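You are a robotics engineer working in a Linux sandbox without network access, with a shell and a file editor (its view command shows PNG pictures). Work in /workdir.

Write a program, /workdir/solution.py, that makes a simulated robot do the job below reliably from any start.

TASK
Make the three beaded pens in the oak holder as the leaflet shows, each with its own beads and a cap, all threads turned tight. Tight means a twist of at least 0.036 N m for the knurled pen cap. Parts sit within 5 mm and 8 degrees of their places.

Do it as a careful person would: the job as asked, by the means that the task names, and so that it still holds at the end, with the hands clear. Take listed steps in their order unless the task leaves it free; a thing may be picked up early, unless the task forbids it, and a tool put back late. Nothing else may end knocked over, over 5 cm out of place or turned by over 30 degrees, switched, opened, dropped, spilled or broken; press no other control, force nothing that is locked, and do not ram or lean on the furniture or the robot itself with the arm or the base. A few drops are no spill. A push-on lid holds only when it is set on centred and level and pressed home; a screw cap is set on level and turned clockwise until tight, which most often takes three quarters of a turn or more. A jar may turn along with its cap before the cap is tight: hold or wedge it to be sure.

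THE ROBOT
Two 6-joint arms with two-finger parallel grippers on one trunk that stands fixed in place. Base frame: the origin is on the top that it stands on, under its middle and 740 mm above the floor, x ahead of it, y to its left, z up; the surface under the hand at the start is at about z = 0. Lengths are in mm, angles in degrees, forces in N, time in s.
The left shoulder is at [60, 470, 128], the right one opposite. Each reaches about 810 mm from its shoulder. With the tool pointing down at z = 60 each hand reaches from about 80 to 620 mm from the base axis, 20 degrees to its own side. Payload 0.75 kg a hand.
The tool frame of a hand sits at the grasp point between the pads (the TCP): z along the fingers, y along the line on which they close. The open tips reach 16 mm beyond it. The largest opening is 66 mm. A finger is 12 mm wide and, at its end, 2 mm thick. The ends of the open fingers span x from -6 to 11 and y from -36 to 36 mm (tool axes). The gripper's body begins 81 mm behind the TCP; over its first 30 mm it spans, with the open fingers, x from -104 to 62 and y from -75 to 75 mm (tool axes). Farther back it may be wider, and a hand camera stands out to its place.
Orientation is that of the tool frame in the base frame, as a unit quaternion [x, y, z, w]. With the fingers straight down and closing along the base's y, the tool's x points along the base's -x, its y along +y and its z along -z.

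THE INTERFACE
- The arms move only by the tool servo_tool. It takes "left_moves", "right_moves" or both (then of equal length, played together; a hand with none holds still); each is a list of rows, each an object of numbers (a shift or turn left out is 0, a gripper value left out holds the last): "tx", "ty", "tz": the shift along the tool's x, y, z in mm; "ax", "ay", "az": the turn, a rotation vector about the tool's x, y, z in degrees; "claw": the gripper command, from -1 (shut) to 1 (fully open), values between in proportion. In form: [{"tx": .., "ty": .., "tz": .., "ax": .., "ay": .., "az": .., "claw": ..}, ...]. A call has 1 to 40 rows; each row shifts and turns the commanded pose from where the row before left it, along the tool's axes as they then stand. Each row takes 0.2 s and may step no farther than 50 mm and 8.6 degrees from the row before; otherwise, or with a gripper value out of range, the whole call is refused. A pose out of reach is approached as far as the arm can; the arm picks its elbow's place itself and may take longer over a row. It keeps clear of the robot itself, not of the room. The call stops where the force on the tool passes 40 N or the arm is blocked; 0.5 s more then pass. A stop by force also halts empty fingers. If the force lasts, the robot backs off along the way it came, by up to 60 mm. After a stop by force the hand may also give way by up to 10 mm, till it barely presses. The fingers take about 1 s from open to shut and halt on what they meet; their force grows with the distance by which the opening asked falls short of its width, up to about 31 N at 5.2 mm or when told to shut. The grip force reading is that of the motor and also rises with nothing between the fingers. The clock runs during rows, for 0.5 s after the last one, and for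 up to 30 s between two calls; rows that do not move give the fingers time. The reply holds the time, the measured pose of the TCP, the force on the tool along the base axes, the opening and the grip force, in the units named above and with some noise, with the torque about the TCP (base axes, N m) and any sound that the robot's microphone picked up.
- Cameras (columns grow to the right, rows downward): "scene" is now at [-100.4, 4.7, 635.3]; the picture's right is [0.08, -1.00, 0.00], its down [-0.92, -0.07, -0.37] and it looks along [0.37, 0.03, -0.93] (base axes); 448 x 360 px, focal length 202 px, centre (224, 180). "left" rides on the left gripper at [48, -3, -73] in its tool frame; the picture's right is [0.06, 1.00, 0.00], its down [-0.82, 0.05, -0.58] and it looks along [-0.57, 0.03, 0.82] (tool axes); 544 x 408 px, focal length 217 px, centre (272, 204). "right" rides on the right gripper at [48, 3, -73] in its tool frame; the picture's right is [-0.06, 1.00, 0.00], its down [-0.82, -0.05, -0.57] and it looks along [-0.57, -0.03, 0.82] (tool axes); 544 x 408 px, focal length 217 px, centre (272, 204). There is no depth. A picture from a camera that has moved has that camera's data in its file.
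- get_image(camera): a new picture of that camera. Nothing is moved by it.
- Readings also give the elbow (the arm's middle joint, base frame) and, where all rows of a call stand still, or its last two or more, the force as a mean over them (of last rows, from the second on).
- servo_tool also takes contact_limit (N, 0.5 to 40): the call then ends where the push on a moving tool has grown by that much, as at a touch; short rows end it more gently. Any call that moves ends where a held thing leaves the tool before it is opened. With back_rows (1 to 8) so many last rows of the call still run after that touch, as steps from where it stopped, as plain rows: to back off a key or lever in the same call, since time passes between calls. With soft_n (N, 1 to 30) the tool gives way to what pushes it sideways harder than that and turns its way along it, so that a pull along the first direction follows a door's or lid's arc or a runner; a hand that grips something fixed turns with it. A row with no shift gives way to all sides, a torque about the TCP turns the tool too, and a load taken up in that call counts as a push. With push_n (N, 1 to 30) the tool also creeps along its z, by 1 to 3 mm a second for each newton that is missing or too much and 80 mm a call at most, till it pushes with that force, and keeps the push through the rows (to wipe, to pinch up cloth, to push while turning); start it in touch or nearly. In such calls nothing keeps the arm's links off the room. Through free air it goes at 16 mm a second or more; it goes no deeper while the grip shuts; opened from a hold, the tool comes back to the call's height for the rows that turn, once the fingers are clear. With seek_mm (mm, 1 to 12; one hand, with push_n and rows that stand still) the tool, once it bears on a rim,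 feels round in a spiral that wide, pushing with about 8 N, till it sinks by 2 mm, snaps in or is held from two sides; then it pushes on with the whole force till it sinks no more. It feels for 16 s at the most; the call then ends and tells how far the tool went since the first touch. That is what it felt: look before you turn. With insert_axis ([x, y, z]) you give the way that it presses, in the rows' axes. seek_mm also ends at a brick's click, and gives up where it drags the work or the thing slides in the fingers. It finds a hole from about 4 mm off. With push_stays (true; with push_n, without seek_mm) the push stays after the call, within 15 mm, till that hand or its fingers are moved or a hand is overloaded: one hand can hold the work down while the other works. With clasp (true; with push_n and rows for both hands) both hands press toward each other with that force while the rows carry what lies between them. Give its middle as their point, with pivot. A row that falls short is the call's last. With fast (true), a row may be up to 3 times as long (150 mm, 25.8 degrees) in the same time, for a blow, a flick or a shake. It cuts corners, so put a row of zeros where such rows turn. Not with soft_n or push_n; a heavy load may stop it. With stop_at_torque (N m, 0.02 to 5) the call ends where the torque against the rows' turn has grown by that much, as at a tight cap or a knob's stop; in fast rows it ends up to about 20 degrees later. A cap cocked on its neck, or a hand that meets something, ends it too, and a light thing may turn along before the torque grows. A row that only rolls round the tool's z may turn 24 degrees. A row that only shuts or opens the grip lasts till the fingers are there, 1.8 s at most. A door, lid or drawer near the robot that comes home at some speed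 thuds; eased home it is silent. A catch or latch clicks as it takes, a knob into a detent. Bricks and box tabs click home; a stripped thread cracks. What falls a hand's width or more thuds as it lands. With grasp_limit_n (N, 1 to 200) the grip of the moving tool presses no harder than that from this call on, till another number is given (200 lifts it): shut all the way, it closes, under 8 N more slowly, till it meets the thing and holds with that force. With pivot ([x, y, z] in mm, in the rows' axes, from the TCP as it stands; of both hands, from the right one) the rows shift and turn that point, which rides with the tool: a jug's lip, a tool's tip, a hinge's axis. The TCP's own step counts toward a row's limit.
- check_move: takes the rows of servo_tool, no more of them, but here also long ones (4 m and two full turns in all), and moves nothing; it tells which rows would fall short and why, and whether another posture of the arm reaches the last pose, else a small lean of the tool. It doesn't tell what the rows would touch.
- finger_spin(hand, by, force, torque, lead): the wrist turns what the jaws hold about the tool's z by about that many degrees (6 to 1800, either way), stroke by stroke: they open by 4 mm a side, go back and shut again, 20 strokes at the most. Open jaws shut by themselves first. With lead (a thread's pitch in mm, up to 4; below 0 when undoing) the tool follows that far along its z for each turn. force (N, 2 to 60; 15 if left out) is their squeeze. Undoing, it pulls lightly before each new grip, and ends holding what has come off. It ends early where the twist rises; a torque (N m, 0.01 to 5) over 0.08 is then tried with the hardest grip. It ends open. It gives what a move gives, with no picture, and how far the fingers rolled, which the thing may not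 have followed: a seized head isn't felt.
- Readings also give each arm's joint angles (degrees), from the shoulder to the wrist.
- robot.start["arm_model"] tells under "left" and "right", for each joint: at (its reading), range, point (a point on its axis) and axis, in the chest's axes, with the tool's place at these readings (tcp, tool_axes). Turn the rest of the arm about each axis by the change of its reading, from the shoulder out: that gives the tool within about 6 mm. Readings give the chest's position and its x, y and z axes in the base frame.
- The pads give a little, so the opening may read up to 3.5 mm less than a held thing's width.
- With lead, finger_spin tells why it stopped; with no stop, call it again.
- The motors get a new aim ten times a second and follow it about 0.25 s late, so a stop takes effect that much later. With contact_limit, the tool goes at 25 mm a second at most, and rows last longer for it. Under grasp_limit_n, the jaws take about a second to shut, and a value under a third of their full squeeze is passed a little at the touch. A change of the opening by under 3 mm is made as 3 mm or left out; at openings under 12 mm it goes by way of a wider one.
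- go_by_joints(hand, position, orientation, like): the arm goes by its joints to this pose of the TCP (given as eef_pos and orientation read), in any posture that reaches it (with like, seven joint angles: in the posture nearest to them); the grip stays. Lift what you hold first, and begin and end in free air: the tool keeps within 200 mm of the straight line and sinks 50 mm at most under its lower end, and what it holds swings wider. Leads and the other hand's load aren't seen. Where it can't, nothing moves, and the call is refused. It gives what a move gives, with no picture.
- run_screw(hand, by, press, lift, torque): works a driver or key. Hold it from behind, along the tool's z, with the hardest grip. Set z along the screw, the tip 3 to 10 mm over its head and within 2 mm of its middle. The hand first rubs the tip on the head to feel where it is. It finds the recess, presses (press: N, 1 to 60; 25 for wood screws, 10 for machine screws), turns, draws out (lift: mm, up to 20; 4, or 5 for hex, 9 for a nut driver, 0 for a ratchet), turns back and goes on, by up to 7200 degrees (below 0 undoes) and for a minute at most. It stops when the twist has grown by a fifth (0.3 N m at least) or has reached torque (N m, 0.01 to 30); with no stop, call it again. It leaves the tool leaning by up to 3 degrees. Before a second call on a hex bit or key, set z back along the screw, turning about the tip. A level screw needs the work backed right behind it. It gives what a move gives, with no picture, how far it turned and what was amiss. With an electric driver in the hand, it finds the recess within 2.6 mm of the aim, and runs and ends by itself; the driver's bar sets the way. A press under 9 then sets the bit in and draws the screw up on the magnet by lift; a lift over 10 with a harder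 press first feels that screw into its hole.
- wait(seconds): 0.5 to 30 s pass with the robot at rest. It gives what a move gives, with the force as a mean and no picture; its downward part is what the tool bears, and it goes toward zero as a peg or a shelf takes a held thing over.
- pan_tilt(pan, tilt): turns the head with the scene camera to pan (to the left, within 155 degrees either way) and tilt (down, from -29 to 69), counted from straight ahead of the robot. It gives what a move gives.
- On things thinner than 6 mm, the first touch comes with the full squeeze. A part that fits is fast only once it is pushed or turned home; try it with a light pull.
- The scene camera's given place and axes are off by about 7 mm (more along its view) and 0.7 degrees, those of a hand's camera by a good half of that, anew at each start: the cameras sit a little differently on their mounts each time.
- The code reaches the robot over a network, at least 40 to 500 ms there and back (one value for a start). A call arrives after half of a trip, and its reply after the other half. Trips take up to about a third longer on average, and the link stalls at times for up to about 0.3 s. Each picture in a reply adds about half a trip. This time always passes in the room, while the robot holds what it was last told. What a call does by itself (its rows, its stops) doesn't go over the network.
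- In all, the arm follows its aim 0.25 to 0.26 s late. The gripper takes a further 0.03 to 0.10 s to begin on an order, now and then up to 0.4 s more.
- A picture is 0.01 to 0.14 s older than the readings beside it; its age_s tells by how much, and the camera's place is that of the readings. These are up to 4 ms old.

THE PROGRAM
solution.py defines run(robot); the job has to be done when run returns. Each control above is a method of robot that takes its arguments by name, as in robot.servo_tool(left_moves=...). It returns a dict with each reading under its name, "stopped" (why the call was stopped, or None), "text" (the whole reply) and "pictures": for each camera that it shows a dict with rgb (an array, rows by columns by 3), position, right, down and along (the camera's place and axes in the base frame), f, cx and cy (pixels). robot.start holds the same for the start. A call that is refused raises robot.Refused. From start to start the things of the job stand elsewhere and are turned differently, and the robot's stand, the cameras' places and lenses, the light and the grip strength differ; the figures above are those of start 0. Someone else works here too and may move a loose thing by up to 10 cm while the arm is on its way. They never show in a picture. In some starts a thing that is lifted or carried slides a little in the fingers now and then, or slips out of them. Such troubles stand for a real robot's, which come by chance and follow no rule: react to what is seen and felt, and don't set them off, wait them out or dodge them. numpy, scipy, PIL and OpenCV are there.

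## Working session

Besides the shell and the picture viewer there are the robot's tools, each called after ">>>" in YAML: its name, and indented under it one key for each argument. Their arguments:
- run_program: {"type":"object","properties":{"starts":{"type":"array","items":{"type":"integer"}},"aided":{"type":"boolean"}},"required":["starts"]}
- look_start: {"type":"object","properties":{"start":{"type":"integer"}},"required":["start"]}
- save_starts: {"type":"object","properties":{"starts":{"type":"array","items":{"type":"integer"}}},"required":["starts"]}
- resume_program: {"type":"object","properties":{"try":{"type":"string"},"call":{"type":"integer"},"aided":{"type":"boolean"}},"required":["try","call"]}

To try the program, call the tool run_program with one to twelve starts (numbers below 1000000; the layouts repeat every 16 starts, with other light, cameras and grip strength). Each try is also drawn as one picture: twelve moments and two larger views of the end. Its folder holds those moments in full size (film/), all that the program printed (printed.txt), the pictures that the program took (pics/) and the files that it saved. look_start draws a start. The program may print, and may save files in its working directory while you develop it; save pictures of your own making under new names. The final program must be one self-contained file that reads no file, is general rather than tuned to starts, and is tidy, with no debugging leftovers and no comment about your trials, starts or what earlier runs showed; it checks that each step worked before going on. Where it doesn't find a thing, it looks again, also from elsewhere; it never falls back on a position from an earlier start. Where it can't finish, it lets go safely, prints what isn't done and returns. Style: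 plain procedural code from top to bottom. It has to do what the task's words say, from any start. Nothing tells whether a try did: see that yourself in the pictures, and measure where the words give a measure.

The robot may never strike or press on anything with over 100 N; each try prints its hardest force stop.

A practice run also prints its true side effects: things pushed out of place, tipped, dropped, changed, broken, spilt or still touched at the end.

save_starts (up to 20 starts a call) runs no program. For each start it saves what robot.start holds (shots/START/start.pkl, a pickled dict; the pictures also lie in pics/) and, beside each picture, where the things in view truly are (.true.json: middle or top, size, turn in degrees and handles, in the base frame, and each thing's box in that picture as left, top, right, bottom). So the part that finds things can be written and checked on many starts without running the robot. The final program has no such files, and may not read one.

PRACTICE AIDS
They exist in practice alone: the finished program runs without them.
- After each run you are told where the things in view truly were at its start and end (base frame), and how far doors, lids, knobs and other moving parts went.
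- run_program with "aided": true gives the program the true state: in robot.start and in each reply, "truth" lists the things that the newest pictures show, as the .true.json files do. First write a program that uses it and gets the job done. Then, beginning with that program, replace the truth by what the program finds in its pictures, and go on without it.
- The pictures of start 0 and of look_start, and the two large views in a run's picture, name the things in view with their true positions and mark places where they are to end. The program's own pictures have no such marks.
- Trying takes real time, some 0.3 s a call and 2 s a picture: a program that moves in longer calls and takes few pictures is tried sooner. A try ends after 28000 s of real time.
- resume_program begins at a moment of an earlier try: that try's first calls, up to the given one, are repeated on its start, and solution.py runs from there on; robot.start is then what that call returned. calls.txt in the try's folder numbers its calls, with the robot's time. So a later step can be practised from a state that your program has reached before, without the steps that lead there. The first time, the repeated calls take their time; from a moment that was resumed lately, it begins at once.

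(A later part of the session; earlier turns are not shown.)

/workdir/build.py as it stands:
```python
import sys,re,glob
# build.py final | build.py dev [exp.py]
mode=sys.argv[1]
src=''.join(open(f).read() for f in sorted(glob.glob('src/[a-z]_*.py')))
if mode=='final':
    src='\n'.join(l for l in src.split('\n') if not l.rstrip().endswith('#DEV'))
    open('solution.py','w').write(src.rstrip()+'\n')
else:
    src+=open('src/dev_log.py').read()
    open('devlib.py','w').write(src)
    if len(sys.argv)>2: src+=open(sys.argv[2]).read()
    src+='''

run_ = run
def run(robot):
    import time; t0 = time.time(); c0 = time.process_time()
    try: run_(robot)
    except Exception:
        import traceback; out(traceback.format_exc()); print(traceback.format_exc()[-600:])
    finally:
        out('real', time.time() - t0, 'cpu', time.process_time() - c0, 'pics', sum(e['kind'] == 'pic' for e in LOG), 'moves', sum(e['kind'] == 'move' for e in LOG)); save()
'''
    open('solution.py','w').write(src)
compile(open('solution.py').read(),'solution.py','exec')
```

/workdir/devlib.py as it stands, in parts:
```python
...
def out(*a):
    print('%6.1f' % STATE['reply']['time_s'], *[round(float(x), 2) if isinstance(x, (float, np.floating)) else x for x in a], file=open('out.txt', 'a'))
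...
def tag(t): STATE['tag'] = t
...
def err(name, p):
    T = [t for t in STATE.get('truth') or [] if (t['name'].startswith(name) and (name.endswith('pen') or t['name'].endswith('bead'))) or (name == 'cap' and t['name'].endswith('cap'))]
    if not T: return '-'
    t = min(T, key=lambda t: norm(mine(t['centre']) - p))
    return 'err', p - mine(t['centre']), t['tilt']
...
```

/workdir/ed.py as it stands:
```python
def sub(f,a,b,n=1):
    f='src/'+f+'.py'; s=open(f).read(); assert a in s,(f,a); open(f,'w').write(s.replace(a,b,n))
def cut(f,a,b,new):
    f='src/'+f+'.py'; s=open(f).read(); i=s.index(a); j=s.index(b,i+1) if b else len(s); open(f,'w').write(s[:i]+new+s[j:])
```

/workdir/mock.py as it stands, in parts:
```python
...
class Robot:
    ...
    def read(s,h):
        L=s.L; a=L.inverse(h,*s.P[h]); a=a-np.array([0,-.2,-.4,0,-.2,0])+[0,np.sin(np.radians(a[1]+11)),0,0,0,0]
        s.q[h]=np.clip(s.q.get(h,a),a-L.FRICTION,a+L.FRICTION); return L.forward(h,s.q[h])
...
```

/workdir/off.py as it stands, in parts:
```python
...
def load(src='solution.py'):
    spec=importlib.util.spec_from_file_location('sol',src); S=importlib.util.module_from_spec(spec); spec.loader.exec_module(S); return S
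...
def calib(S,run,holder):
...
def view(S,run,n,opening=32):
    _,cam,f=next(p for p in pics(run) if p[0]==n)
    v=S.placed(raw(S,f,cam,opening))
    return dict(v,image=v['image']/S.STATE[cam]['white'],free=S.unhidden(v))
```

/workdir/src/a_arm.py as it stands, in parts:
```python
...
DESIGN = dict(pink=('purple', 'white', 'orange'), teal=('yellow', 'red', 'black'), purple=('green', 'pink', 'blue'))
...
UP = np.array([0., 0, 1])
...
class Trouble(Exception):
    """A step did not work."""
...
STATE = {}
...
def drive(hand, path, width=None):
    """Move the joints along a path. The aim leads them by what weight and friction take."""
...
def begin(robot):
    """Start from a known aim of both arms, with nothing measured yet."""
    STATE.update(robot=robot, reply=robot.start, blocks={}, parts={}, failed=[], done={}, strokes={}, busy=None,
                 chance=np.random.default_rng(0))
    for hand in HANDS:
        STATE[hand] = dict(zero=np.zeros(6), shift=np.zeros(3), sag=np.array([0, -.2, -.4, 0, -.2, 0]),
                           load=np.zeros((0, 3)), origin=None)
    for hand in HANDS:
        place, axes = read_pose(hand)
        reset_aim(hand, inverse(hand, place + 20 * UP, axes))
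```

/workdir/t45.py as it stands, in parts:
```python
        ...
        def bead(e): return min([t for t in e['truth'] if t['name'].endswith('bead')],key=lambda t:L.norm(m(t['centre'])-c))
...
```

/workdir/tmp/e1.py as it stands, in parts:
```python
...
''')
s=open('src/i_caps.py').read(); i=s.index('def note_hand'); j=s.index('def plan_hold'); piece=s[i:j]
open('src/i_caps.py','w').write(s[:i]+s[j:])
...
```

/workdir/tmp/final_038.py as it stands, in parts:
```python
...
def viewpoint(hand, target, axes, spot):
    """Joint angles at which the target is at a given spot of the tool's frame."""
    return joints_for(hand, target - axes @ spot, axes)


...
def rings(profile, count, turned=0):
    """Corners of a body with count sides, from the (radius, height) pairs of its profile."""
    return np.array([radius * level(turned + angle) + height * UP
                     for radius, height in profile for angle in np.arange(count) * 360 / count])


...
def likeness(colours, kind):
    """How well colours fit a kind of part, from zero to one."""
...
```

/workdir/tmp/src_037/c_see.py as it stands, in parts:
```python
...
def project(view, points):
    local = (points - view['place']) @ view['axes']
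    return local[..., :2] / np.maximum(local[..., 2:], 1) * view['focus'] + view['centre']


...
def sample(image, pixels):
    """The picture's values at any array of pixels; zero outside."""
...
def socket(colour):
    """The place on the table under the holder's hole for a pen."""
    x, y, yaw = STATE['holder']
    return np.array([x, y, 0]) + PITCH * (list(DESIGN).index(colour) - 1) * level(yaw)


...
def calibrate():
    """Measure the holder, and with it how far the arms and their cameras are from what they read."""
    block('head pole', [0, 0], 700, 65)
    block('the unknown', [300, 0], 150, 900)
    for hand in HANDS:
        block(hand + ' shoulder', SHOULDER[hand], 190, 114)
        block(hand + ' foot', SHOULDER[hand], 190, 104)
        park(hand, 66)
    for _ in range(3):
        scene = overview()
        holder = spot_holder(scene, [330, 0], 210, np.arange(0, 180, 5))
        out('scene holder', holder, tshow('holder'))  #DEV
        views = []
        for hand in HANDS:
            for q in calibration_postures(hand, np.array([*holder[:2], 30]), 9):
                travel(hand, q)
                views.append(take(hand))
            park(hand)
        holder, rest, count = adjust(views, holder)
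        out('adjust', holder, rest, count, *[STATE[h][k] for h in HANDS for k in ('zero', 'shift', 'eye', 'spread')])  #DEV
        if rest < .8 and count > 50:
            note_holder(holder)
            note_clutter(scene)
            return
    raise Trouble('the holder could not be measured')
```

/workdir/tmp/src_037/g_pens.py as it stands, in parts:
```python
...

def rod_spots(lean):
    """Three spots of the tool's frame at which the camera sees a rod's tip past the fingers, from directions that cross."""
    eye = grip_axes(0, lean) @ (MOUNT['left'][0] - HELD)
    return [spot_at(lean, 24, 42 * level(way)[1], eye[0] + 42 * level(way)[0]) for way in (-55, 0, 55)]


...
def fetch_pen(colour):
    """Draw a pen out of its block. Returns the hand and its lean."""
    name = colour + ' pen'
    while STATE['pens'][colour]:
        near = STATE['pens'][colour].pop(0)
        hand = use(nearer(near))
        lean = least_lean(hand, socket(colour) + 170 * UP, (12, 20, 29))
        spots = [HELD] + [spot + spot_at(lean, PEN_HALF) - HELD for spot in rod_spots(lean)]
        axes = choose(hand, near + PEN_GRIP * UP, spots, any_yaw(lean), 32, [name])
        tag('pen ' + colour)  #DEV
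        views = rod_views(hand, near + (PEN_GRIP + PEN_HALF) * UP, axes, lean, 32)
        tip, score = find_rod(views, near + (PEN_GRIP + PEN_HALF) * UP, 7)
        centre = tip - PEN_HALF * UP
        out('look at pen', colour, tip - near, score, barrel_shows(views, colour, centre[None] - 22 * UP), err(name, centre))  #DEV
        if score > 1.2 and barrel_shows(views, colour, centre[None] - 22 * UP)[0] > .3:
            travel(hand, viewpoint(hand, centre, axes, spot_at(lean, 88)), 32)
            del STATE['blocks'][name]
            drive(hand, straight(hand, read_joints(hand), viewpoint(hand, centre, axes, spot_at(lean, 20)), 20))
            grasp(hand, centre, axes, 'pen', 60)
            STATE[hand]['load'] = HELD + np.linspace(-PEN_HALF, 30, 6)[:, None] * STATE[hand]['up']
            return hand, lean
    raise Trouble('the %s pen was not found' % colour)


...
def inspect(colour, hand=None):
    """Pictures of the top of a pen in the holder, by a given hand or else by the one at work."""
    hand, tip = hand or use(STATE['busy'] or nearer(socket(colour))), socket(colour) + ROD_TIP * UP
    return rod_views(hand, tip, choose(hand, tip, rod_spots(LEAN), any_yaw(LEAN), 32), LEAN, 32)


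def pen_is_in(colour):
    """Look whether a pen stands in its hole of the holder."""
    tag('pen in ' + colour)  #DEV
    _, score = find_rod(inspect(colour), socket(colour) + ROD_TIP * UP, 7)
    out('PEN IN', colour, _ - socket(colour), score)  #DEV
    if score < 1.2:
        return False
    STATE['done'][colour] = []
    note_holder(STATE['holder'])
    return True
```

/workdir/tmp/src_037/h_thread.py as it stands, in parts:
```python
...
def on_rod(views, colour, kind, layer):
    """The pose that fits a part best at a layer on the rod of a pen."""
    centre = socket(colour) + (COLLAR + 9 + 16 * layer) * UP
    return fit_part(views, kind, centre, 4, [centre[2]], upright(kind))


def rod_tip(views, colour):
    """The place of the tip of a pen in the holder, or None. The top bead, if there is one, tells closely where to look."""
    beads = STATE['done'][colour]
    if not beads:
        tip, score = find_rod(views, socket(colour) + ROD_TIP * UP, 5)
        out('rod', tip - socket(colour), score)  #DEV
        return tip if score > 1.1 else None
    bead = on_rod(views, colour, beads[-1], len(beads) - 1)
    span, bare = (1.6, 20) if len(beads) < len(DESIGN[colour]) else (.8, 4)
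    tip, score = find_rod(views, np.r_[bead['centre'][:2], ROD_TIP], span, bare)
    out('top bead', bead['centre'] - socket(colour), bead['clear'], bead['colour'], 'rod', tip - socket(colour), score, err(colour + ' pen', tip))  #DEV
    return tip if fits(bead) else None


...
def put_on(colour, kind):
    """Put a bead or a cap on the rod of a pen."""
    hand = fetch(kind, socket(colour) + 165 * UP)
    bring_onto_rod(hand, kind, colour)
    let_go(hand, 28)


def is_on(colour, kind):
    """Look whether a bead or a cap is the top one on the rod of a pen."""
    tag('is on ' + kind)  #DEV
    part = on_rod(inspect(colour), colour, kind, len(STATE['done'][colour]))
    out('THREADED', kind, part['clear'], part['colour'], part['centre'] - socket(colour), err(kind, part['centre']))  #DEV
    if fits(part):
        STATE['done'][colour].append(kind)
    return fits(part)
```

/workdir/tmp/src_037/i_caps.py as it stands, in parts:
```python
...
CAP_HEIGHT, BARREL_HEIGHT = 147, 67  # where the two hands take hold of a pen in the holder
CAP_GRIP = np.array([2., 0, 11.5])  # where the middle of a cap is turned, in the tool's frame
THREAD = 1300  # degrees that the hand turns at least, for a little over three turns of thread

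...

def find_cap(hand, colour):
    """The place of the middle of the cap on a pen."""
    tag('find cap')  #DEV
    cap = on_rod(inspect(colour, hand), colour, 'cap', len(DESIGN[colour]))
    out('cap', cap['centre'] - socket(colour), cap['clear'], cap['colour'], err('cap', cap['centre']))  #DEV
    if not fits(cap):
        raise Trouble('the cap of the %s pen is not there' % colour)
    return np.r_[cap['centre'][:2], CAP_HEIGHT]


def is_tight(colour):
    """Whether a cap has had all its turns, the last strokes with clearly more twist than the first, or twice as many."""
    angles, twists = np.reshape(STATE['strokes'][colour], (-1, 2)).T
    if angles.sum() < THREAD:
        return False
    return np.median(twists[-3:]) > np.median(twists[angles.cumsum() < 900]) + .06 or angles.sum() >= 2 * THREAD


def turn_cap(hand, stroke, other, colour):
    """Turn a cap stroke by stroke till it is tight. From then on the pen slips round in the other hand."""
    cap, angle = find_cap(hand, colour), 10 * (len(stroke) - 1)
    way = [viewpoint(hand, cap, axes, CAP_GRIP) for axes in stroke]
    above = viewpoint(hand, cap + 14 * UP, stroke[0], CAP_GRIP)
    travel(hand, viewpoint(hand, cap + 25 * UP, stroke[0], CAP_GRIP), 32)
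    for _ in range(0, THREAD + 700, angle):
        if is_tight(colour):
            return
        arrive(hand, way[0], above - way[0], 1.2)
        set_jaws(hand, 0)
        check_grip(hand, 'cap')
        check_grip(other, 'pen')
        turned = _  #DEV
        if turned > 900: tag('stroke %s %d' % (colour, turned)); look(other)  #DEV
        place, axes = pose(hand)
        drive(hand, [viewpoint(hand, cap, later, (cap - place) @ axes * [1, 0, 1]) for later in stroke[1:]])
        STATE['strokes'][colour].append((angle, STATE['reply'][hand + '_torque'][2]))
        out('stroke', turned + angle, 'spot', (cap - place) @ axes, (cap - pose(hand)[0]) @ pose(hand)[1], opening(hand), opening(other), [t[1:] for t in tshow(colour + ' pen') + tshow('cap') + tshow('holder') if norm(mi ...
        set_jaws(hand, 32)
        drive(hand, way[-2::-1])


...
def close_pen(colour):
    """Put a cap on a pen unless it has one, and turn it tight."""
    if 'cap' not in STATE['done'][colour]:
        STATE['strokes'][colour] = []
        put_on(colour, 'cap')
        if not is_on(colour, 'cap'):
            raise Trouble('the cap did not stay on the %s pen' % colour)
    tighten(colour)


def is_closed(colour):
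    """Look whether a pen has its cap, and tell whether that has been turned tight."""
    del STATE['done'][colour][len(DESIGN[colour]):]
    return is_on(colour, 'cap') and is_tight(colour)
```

```bash
cd /workdir; python - <<'E'
from ed import sub, cut
f='src/i_caps.py'
s=open(f).read()
a=s.index('def find_cap(hand, colour):'); b=s.index('def is_tight(colour):')
s=s[:a]+'''def cap_in(views, colour):
    """The middle of the cap on a pen, or None. Where its outline is faint, its grey dome still hides the top bead."""
    cap = on_rod(views, colour, 'cap', len(DESIGN[colour]))
    grey = np.mean([sample(likeness(view['image'], 'cap'), project(view, cap['centre'] + DOME)) for view in views])
    out('cap', cap['centre'] - socket(colour), cap['clear'], grey, err('cap', cap['centre']))  #DEV
    STATE['dome'] = cap['clear'], grey  #DEV
    return np.r_[cap['centre'][:2], CAP_HEIGHT] if cap['clear'] + 3 * grey > 3.25 else None


def has_cap(colour):
    """Look whether a pen in the holder has a cap on."""
    tag('is on cap')  #DEV
    return cap_in(inspect(colour), colour) is not None


'''+s[b:]
open(f,'w').write(s)
sub(f,"THREAD = 1300","DOME = rings([(1.5, 4), (3, 3), (4.5, 2)], 12)  # points that lie well within a cap's outline\nTHREAD = 1300")
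sub(f,"""    cap, angle = find_cap(hand, colour), 10 * (len(stroke) - 1)
""","""    tag('find cap')  #DEV
    cap, angle = cap_in(inspect(colour, hand), colour), 10 * (len(stroke) - 1)
    if cap is None:
        raise Trouble('the cap of the %s pen is not there' % colour)
""")
sub(f,"""        drive(hand, [viewpoint(hand, cap, later, (cap - place) @ axes * [1, 0, 1]) for later in stroke[1:]])
""","""        press = 3.5 * UP * (len(STATE['strokes'][colour]) < 2)  # till its thread bites, a cap lifts off at a touch
        drive(hand, [viewpoint(hand, cap - press, later, (cap - place) @ axes * [1, 0, 1]) for later in stroke])
""")
sub(f,"""    if 'cap' not in STATE['done'][colour]:
        STATE['strokes'][colour] = []
        put_on(colour, 'cap')
        if not is_on(colour, 'cap'):
""","""    if not has_cap(colour):
        STATE['strokes'][colour] = []
        put_on(colour, 'cap')
        if not has_cap(colour):
""")
sub(f,"""    del STATE['done'][colour][len(DESIGN[colour]):]
    return is_on(colour, 'cap') and is_tight(colour)
""","""    return has_cap(colour) and is_tight(colour)
""")
sub('src/a_arm.py',"""    STATE.update(robot=robot, reply=robot.start, blocks={}, parts={}, failed=[], done={}, strokes={}, busy=None,
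                 chance=np.random.default_rng(0))""","""    STATE.update(robot=robot, reply=robot.start, blocks={}, parts={}, failed=[], done={}, busy=None,
                 strokes={colour: [] for colour in DESIGN}, chance=np.random.default_rng(0))""")
sub('src/h_thread.py','"""Look whether a bead or a cap is the top one on the rod of a pen."""','"""Look whether a bead is the top one on the rod of a pen."""')
sub('src/h_thread.py',"return tip if score > 1.1 else None","return tip if score > ROD_SHOWS else None")
sub('src/g_pens.py',"if score > 1.2 and barrel_shows","if score > ROD_SHOWS and barrel_shows")
sub('src/g_pens.py',"if score < 1.2:","if score < ROD_SHOWS:")
sub('src/g_pens.py',"def rod_spots(lean):","ROD_SHOWS = .95  # the least score of a rod that is really there\n\n\ndef rod_spots(lean):")
sub('src/c_see.py',"if rest < .8 and count > 50:","if rest < 1 and count > 80:")
E
python build.py dev exp.py; cat > t68.py <<'E'
import sys
from ds import *
data=sum([pickle.load(open(f'tmp/capset{k}.pkl','rb')) for k in (0,1)],[])
L.err=lambda *a:0
domes={'a':L.DOME,'b':L.rings([(1.5,7.8),(3,7),(4.5,6)],12),'c':L.rings([(2,0),(3.5,0),(5,0)],12)}
R=[]
for d in data:
    STATE['holder']=d['holder']; vs=d['views']
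    cap=L.on_rod(vs,d['colour'],'cap',3)
    R.append([d['cap'] is not None,d['top'],cap['clear']]+[np.mean([L.sample(L.likeness(v['image'],'cap'),L.project(v,cap['centre']+D)) for v in vs]) for D in domes.values()])
R=np.array(R,float)
for k,n in enumerate(domes):
    s=R[:,2]+3*R[:,3+k]
    print(n,'present',np.sort(s[R[:,0]==1])[:5],'absent',np.sort(s[(R[:,0]==0)&(R[:,1]==1)])[-5:],'absent, no top bead',np.sort(s[(R[:,0]==0)&(R[:,1]==0)])[-3:])
import off
S=off.load('tmp/final_038.py')
for run,h,c,sets in (('038_start58',[258,94,-139],'pink',[[861,863,865],[921,923,925],[975,977,979]]),('038_start53',[333,-11,-41],'pink',[[844,846,848],[856,858,860]]),('038_start53',[333,-11,-41],'teal',[[1108,1110,1112],[1131,1133,1135]])):
    off.calib(S,run,h)
    for ns in sets:
        vs=[off.view(S,run,n) for n in ns]; cap=S.on_rod(vs,c,'cap',3)
        print(run,ns,[round(cap['clear']+3*np.mean([S.sample(S.likeness(v['image'],'cap'),S.project(v,cap['centre']+D)) for v in vs]),2) for D in domes.values()])
E
python t68.py
```

```text
Traceback (most recent call last):
  File "<stdin>", line 22, in <module>
  File "/workdir/ed.py", line 2, in sub
    f='src/'+f+'.py'; s=open(f).read(); assert a in s,(f,a); open(f,'w').write(s.replace(a,b,n))
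                        ~~~~^^^
FileNotFoundError: [Errno 2] No such file or directory: 'src/src/i_caps.py.py'
Traceback (most recent call last):
  File "/workdir/t68.py", line 5, in <module>
    domes={'a':L.DOME,'b':L.rings([(1.5,7.8),(3,7),(4.5,6)],12),'c':L.rings([(2,0),(3.5,0),(5,0)],12)}
               ^^^^^^
AttributeError: module 'devlib' has no attribute 'DOME'
```

```bash
cd /workdir; python - <<'E'
from ed import sub, cut
f='i_caps'
sub(f,"THREAD = 1300","DOME = rings([(1.5, 4), (3, 3), (4.5, 2)], 12)  # points that lie well within a cap's outline\nTHREAD = 1300")
sub(f,"""    cap, angle = find_cap(hand, colour), 10 * (len(stroke) - 1)
""","""    tag('find cap')  #DEV
    cap, angle = cap_in(inspect(colour, hand), colour), 10 * (len(stroke) - 1)
    if cap is None:
        raise Trouble('the cap of the %s pen is not there' % colour)
""")
sub(f,"""        drive(hand, [viewpoint(hand, cap, later, (cap - place) @ axes * [1, 0, 1]) for later in stroke[1:]])
""","""        press = 3.5 * UP * (len(STATE['strokes'][colour]) < 2)  # till its thread bites, a cap lifts off at a touch
        drive(hand, [viewpoint(hand, cap - press, later, (cap - place) @ axes * [1, 0, 1]) for later in stroke])
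""")
sub(f,"""    if 'cap' not in STATE['done'][colour]:
        STATE['strokes'][colour] = []
        put_on(colour, 'cap')
        if not is_on(colour, 'cap'):
""","""    if not has_cap(colour):
        STATE['strokes'][colour] = []
        put_on(colour, 'cap')
        if not has_cap(colour):
""")
sub(f,"""    del STATE['done'][colour][len(DESIGN[colour]):]
    return is_on(colour, 'cap') and is_tight(colour)
""","""    return has_cap(colour) and is_tight(colour)
""")
sub(f,"    STATE['dome'] = cap['clear'], grey  #DEV\n","")
sub('a_arm',"""    STATE.update(robot=robot, reply=robot.start, blocks={}, parts={}, failed=[], done={}, strokes={}, busy=None,
                 chance=np.random.default_rng(0))""","""    STATE.update(robot=robot, reply=robot.start, blocks={}, parts={}, failed=[], done={}, busy=None,
                 strokes={colour: [] for colour in DESIGN}, chance=np.random.default_rng(0))""")
sub('h_thread','"""Look whether a bead or a cap is the top one on the rod of a pen."""','"""Look whether a bead is the top one on the rod of a pen."""')
sub('h_thread',"return tip if score > 1.1 else None","return tip if score > ROD_SHOWS else None")
sub('g_pens',"if score > 1.2 and barrel_shows","if score > ROD_SHOWS and barrel_shows")
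sub('g_pens',"if score < 1.2:","if score < ROD_SHOWS:")
sub('g_pens',"def rod_spots(lean):","ROD_SHOWS = .95  # the least score of a rod that is really there\n\n\ndef rod_spots(lean):")
sub('c_see',"if rest < .8 and count > 50:","if rest < 1 and count > 80:")
E
python build.py dev exp.py; python t68.py; diff -r tmp/src_037 src
```

```text
a present [3.63 3.65 3.65 3.66 3.68] absent [3.04 3.07 3.08 3.11 3.16] absent, no top bead [2.98 2.98 3.12]
b present [3.63 3.64 3.65 3.66 3.67] absent [3.14 3.14 3.17 3.17 3.19] absent, no top bead [2.97 3.02 3.18]
c present [3.62 3.62 3.63 3.65 3.66] absent [2.96 2.98 3.02 3.02 3.08] absent, no top bead [3.04 3.07 3.07]
038_start58 [861, 863, 865] [np.float64(3.6), np.float64(3.6), np.float64(3.59)]
038_start58 [921, 923, 925] [np.float64(3.97), np.float64(3.97), np.float64(3.97)]
038_start58 [975, 977, 979] [np.float64(3.48), np.float64(3.55), np.float64(3.39)]
038_start53 [844, 846, 848] [np.float64(3.72), np.float64(3.72), np.float64(3.71)]
038_start53 [856, 858, 860] [np.float64(3.93), np.float64(3.93), np.float64(3.91)]
038_start53 [1108, 1110, 1112] [np.float64(3.86), np.float64(3.85), np.float64(3.8)]
038_start53 [1131, 1133, 1135] [np.float64(2.24), np.float64(2.16), np.float64(2.28)]
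diff -r tmp/src_037/a_arm.py src/a_arm.py
280,281c280,281
<     STATE.update(robot=robot, reply=robot.start, blocks={}, parts={}, failed=[], done={}, strokes={}, busy=None,
<                  chance=np.random.default_rng(0))
---
>     STATE.update(robot=robot, reply=robot.start, blocks={}, parts={}, failed=[], done={}, busy=None,
>                  strokes={colour: [] for colour in DESIGN}, chance=np.random.default_rng(0))
287a288
> 
diff -r tmp/src_037/c_see.py src/c_see.py
390c390
<         if rest < .8 and count > 50:
---
>         if rest < 1 and count > 80:
diff -r tmp/src_037/f_pick.py src/f_pick.py
194,195c194,195
<         except NoWay as trouble:
<             out('no way:', trouble)  #DEV
---
>         except NoWay:
>             out('no way:', __import__('sys').exc_info()[1])  #DEV
217a218
> 
diff -r tmp/src_037/g_pens.py src/g_pens.py
2a3,5
> ROD_SHOWS = .95  # the least score of a rod that is really there
> 
> 
54c57
<         if score > 1.2 and barrel_shows(views, colour, centre[None] - 22 * UP)[0] > .3:
---
>         if score > ROD_SHOWS and barrel_shows(views, colour, centre[None] - 22 * UP)[0] > .3:
99c102
<     if score < 1.2:
---
>     if score < ROD_SHOWS:
diff -r tmp/src_037/h_thread.py src/h_thread.py
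45c45
<         return tip if score > 1.1 else None
---
>         return tip if score > ROD_SHOWS else None
135c135
<     """Look whether a bead or a cap is the top one on the rod of a pen."""
---
>     """Look whether a bead is the top one on the rod of a pen."""
diff -r tmp/src_037/i_caps.py src/i_caps.py
4a5
> DOME = rings([(1.5, 4), (3, 3), (4.5, 2)], 12)  # points that lie well within a cap's outline
49,56c50,61
< def find_cap(hand, colour):
<     """The place of the middle of the cap on a pen."""
<     tag('find cap')  #DEV
<     cap = on_rod(inspect(colour, hand), colour, 'cap', len(DESIGN[colour]))
<     out('cap', cap['centre'] - socket(colour), cap['clear'], cap['colour'], err('cap', cap['centre']))  #DEV
<     if not fits(cap):
<         raise Trouble('the cap of the %s pen is not there' % colour)
<     return np.r_[cap['centre'][:2], CAP_HEIGHT]
---
> def cap_in(views, colour):
>     """The middle of the cap on a pen, or None. Where its outline is faint, its grey dome still hides the top bead."""
>     cap = on_rod(views, colour, 'cap', len(DESIGN[colour]))
>     grey = np.mean([sample(likeness(view['image'], 'cap'), project(view, cap['centre'] + DOME)) for view in views])
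>     out('cap', cap['centre'] - socket(colour), cap['clear'], grey, err('cap', cap['centre']))  #DEV
>     return np.r_[cap['centre'][:2], CAP_HEIGHT] if cap['clear'] + 3 * grey > 3.25 else None
> 
> 
> def has_cap(colour):
>     """Look whether a pen in the holder has a cap on."""
>     tag('is on cap')  #DEV
>     return cap_in(inspect(colour), colour) is not None
69c74,77
<     cap, angle = find_cap(hand, colour), 10 * (len(stroke) - 1)
---
>     tag('find cap')  #DEV
>     cap, angle = cap_in(inspect(colour, hand), colour), 10 * (len(stroke) - 1)
>     if cap is None:
>         raise Trouble('the cap of the %s pen is not there' % colour)
83c91,92
<         drive(hand, [viewpoint(hand, cap, later, (cap - place) @ axes * [1, 0, 1]) for later in stroke[1:]])
---
>         press = 3.5 * UP * (len(STATE['strokes'][colour]) < 2)  # till its thread bites, a cap lifts off at a touch
>         drive(hand, [viewpoint(hand, cap - press, later, (cap - place) @ axes * [1, 0, 1]) for later in stroke])
113c122
<     if 'cap' not in STATE['done'][colour]:
---
>     if not has_cap(colour):
116c125
<         if not is_on(colour, 'cap'):
---
>         if not has_cap(colour):
123,124c132
<     del STATE['done'][colour][len(DESIGN[colour]):]
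<     return is_on(colour, 'cap') and is_tight(colour)
---
>     return has_cap(colour) and is_tight(colour)
```

```bash
cd /workdir && cat src/i_caps.py
```

```text
# ---------------------------------------------------------------- tightening the caps

CAP_HEIGHT, BARREL_HEIGHT = 147, 67  # where the two hands take hold of a pen in the holder
CAP_GRIP = np.array([2., 0, 11.5])  # where the middle of a cap is turned, in the tool's frame
DOME = rings([(1.5, 4), (3, 3), (4.5, 2)], 12)  # points that lie well within a cap's outline
THREAD = 1300  # degrees that the hand turns at least, for a little over three turns of thread


def plan_hold(hand, colour):
    """Joint angles on the way on which a hand reaches for a pen's barrel from the side, with its camera low."""
    barrel, spots = socket(colour) + BARREL_HEIGHT * UP, [HELD + [0, 0, back] for back in (50, 30, 12, 0)]
    options = [(abs(lean + 67) / 4, grip_axes(yaw, lean)) for yaw in YAWS for lean in (-60, -67, -74)]
    axes = choose(hand, barrel, spots, options, 32, [colour + ' pen'])
    return [viewpoint(hand, barrel, axes, spot) for spot in spots]


def plan_stroke(hand, colour):
    """The score and the hand's axes of the longest and most upright clockwise stroke about a cap, up to 100 degrees."""
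    plans = []
    for lean in (0, 8, -8, 15, -15, 22, -22, 29, -29):
        turns = [grip_axes(-yaw, lean) for yaw in YAWS]
        postures = [viewpoint(hand, socket(colour) + CAP_HEIGHT * UP, axes, CAP_GRIP) for axes in turns]
        slack = np.array([min(leeway(q), clearances(hand, [q], 32, [colour + ' pen']).min() - 3) for q in postures])
        for first, count in grid(range(len(YAWS)), range(5, 12)).astype(int):
            stroke = np.arange(first, first + count) % len(YAWS)
            if slack[stroke].min() > 4:
                plans.append((5 * count - abs(lean) + 2 * min(slack[stroke].min(), 18), [turns[k] for k in stroke]))
    if not plans:
        raise NoWay('the %s hand has no room to turn the cap of the %s pen' % (hand, colour))
    return max(plans, key=lambda plan: plan[0])


def plan_hands(colour):
    """Which hand turns a cap and by what stroke, and which holds the pen and by what way."""
    plans = []
    for hand, other in (HANDS, HANDS[::-1]):
        try:
            way = plan_hold(other, colour)
            note_hand(other, way[-1])
            plans.append((*plan_stroke(hand, colour), hand, other, way))
        except NoWay:
            continue
        finally:
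            unnote_hand()
    if not plans:
        raise NoWay('the two hands have no room at the %s pen' % colour)
    return max(plans, key=lambda plan: plan[0])[1:]


def cap_in(views, colour):
    """The middle of the cap on a pen, or None. Where its outline is faint, its grey dome still hides the top bead."""
    cap = on_rod(views, colour, 'cap', len(DESIGN[colour]))
    grey = np.mean([sample(likeness(view['image'], 'cap'), project(view, cap['centre'] + DOME)) for view in views])
    out('cap', cap['centre'] - socket(colour), cap['clear'], grey, err('cap', cap['centre']))  #DEV
    return np.r_[cap['centre'][:2], CAP_HEIGHT] if cap['clear'] + 3 * grey > 3.25 else None


def has_cap(colour):
    """Look whether a pen in the holder has a cap on."""
    tag('is on cap')  #DEV
    return cap_in(inspect(colour), colour) is not None


def is_tight(colour):
    """Whether a cap has had all its turns, the last strokes with clearly more twist than the first, or twice as many."""
    angles, twists = np.reshape(STATE['strokes'][colour], (-1, 2)).T
    if angles.sum() < THREAD:
        return False
    return np.median(twists[-3:]) > np.median(twists[angles.cumsum() < 900]) + .06 or angles.sum() >= 2 * THREAD


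def turn_cap(hand, stroke, other, colour):
    """Turn a cap stroke by stroke till it is tight. From then on the pen slips round in the other hand."""
    tag('find cap')  #DEV
    cap, angle = cap_in(inspect(colour, hand), colour), 10 * (len(stroke) - 1)
    if cap is None:
        raise Trouble('the cap of the %s pen is not there' % colour)
    way = [viewpoint(hand, cap, axes, CAP_GRIP) for axes in stroke]
    above = viewpoint(hand, cap + 14 * UP, stroke[0], CAP_GRIP)
    travel(hand, viewpoint(hand, cap + 25 * UP, stroke[0], CAP_GRIP), 32)
    for _ in range(0, THREAD + 700, angle):
        if is_tight(colour):
            return
        arrive(hand, way[0], above - way[0], 1.2)
        set_jaws(hand, 0)
        check_grip(hand, 'cap')
        check_grip(other, 'pen')
        turned = _  #DEV
        if turned > 900: tag('stroke %s %d' % (colour, turned)); look(other)  #DEV
        place, axes = pose(hand)
        press = 3.5 * UP * (len(STATE['strokes'][colour]) < 2)  # till its thread bites, a cap lifts off at a touch
        drive(hand, [viewpoint(hand, cap - press, later, (cap - place) @ axes * [1, 0, 1]) for later in stroke])
        STATE['strokes'][colour].append((angle, STATE['reply'][hand + '_torque'][2]))
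        out('stroke', turned + angle, 'spot', (cap - place) @ axes, (cap - pose(hand)[0]) @ pose(hand)[1], opening(hand), opening(other), [t[1:] for t in tshow(colour + ' pen') + tshow('cap') + tshow('holder') if norm(mine(t[1])[:2] - cap[:2]) < 9 or 'holder' in t[0]] * (turned > 900), STATE['reply'][hand + '_torque'][2])  #DEV
        set_jaws(hand, 32)
        drive(hand, way[-2::-1])


def tighten(colour):
    """Hold a pen's barrel with one hand, and turn its cap tight with the other."""
    find_holder(use(STATE['busy'] or nearer(socket(colour))))
    stroke, hand, other, way = plan_hands(colour)
    out('plan', hand, 'lean', heading([-stroke[0][2, 2], stroke[0][2, 0]]), 'yaw', heading(stroke[0][:, 0]), len(stroke), other, way[-1])  #DEV
    travel(use(other), way[0], 32)
    try:
        drive(other, way[1:3])
        arrive(other, way[-1], way[2] - way[-1], .8)
        set_jaws(other, 0)
        check_grip(other, 'pen')
        note_hand(other, way[-1])
        turn_cap(hand, stroke, other, colour)
    finally:
        carefully(let_go, hand, 30)
        carefully(park, hand)
        unnote_hand()
        carefully(set_jaws, other, 32)
        carefully(drive, other, way[2::-1])


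def close_pen(colour):
    """Put a cap on a pen unless it has one, and turn it tight."""
    if not has_cap(colour):
        STATE['strokes'][colour] = []
        put_on(colour, 'cap')
        if not has_cap(colour):
            raise Trouble('the cap did not stay on the %s pen' % colour)
    tighten(colour)


def is_closed(colour):
    """Look whether a pen has its cap, and tell whether that has been turned tight."""
    return has_cap(colour) and is_tight(colour)
```

```bash
cd /workdir && python - <<'E'
from ed import sub
sub('i_caps', "DOME = rings([(1.5, 4), (3, 3), (4.5, 2)], 12)", "DOME = rings([(2, 0), (3.5, 0), (5, 0)], 12)")
sub('i_caps', "> 3.25 else", "> 3.33 else")
E
grep -n "DOME\|3.33" src/*.py; cat t68.py
```

```text
src/i_caps.py:5:DOME = rings([(2, 0), (3.5, 0), (5, 0)], 12)  # points that lie well within a cap's outline
src/i_caps.py:53:    grey = np.mean([sample(likeness(view['image'], 'cap'), project(view, cap['centre'] + DOME)) for view in views])
src/i_caps.py:55:    return np.r_[cap['centre'][:2], CAP_HEIGHT] if cap['clear'] + 3 * grey > 3.33 else None
import sys
from ds import *
data=sum([pickle.load(open(f'tmp/capset{k}.pkl','rb')) for k in (0,1)],[])
L.err=lambda *a:0
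domes={'a':L.DOME,'b':L.rings([(1.5,7.8),(3,7),(4.5,6)],12),'c':L.rings([(2,0),(3.5,0),(5,0)],12)}
R=[]
for d in data:
    STATE['holder']=d['holder']; vs=d['views']
    cap=L.on_rod(vs,d['colour'],'cap',3)
    R.append([d['cap'] is not None,d['top'],cap['clear']]+[np.mean([L.sample(L.likeness(v['image'],'cap'),L.project(v,cap['centre']+D)) for v in vs]) for D in domes.values()])
R=np.array(R,float)
for k,n in enumerate(domes):
    s=R[:,2]+3*R[:,3+k]
    print(n,'present',np.sort(s[R[:,0]==1])[:5],'absent',np.sort(s[(R[:,0]==0)&(R[:,1]==1)])[-5:],'absent, no top bead',np.sort(s[(R[:,0]==0)&(R[:,1]==0)])[-3:])
import off
S=off.load('tmp/final_038.py')
for run,h,c,sets in (('038_start58',[258,94,-139],'pink',[[861,863,865],[921,923,925],[975,977,979]]),('038_start53',[333,-11,-41],'pink',[[844,846,848],[856,858,860]]),('038_start53',[333,-11,-41],'teal',[[1108,1110,1112],[1131,1133,1135]])):
    off.calib(S,run,h)
    for ns in sets:
        vs=[off.view(S,run,n) for n in ns]; cap=S.on_rod(vs,c,'cap',3)
        print(run,ns,[round(cap['clear']+3*np.mean([S.sample(S.likeness(v['image'],'cap'),S.project(v,cap['centre']+D)) for v in vs]),2) for D in domes.values()])
```

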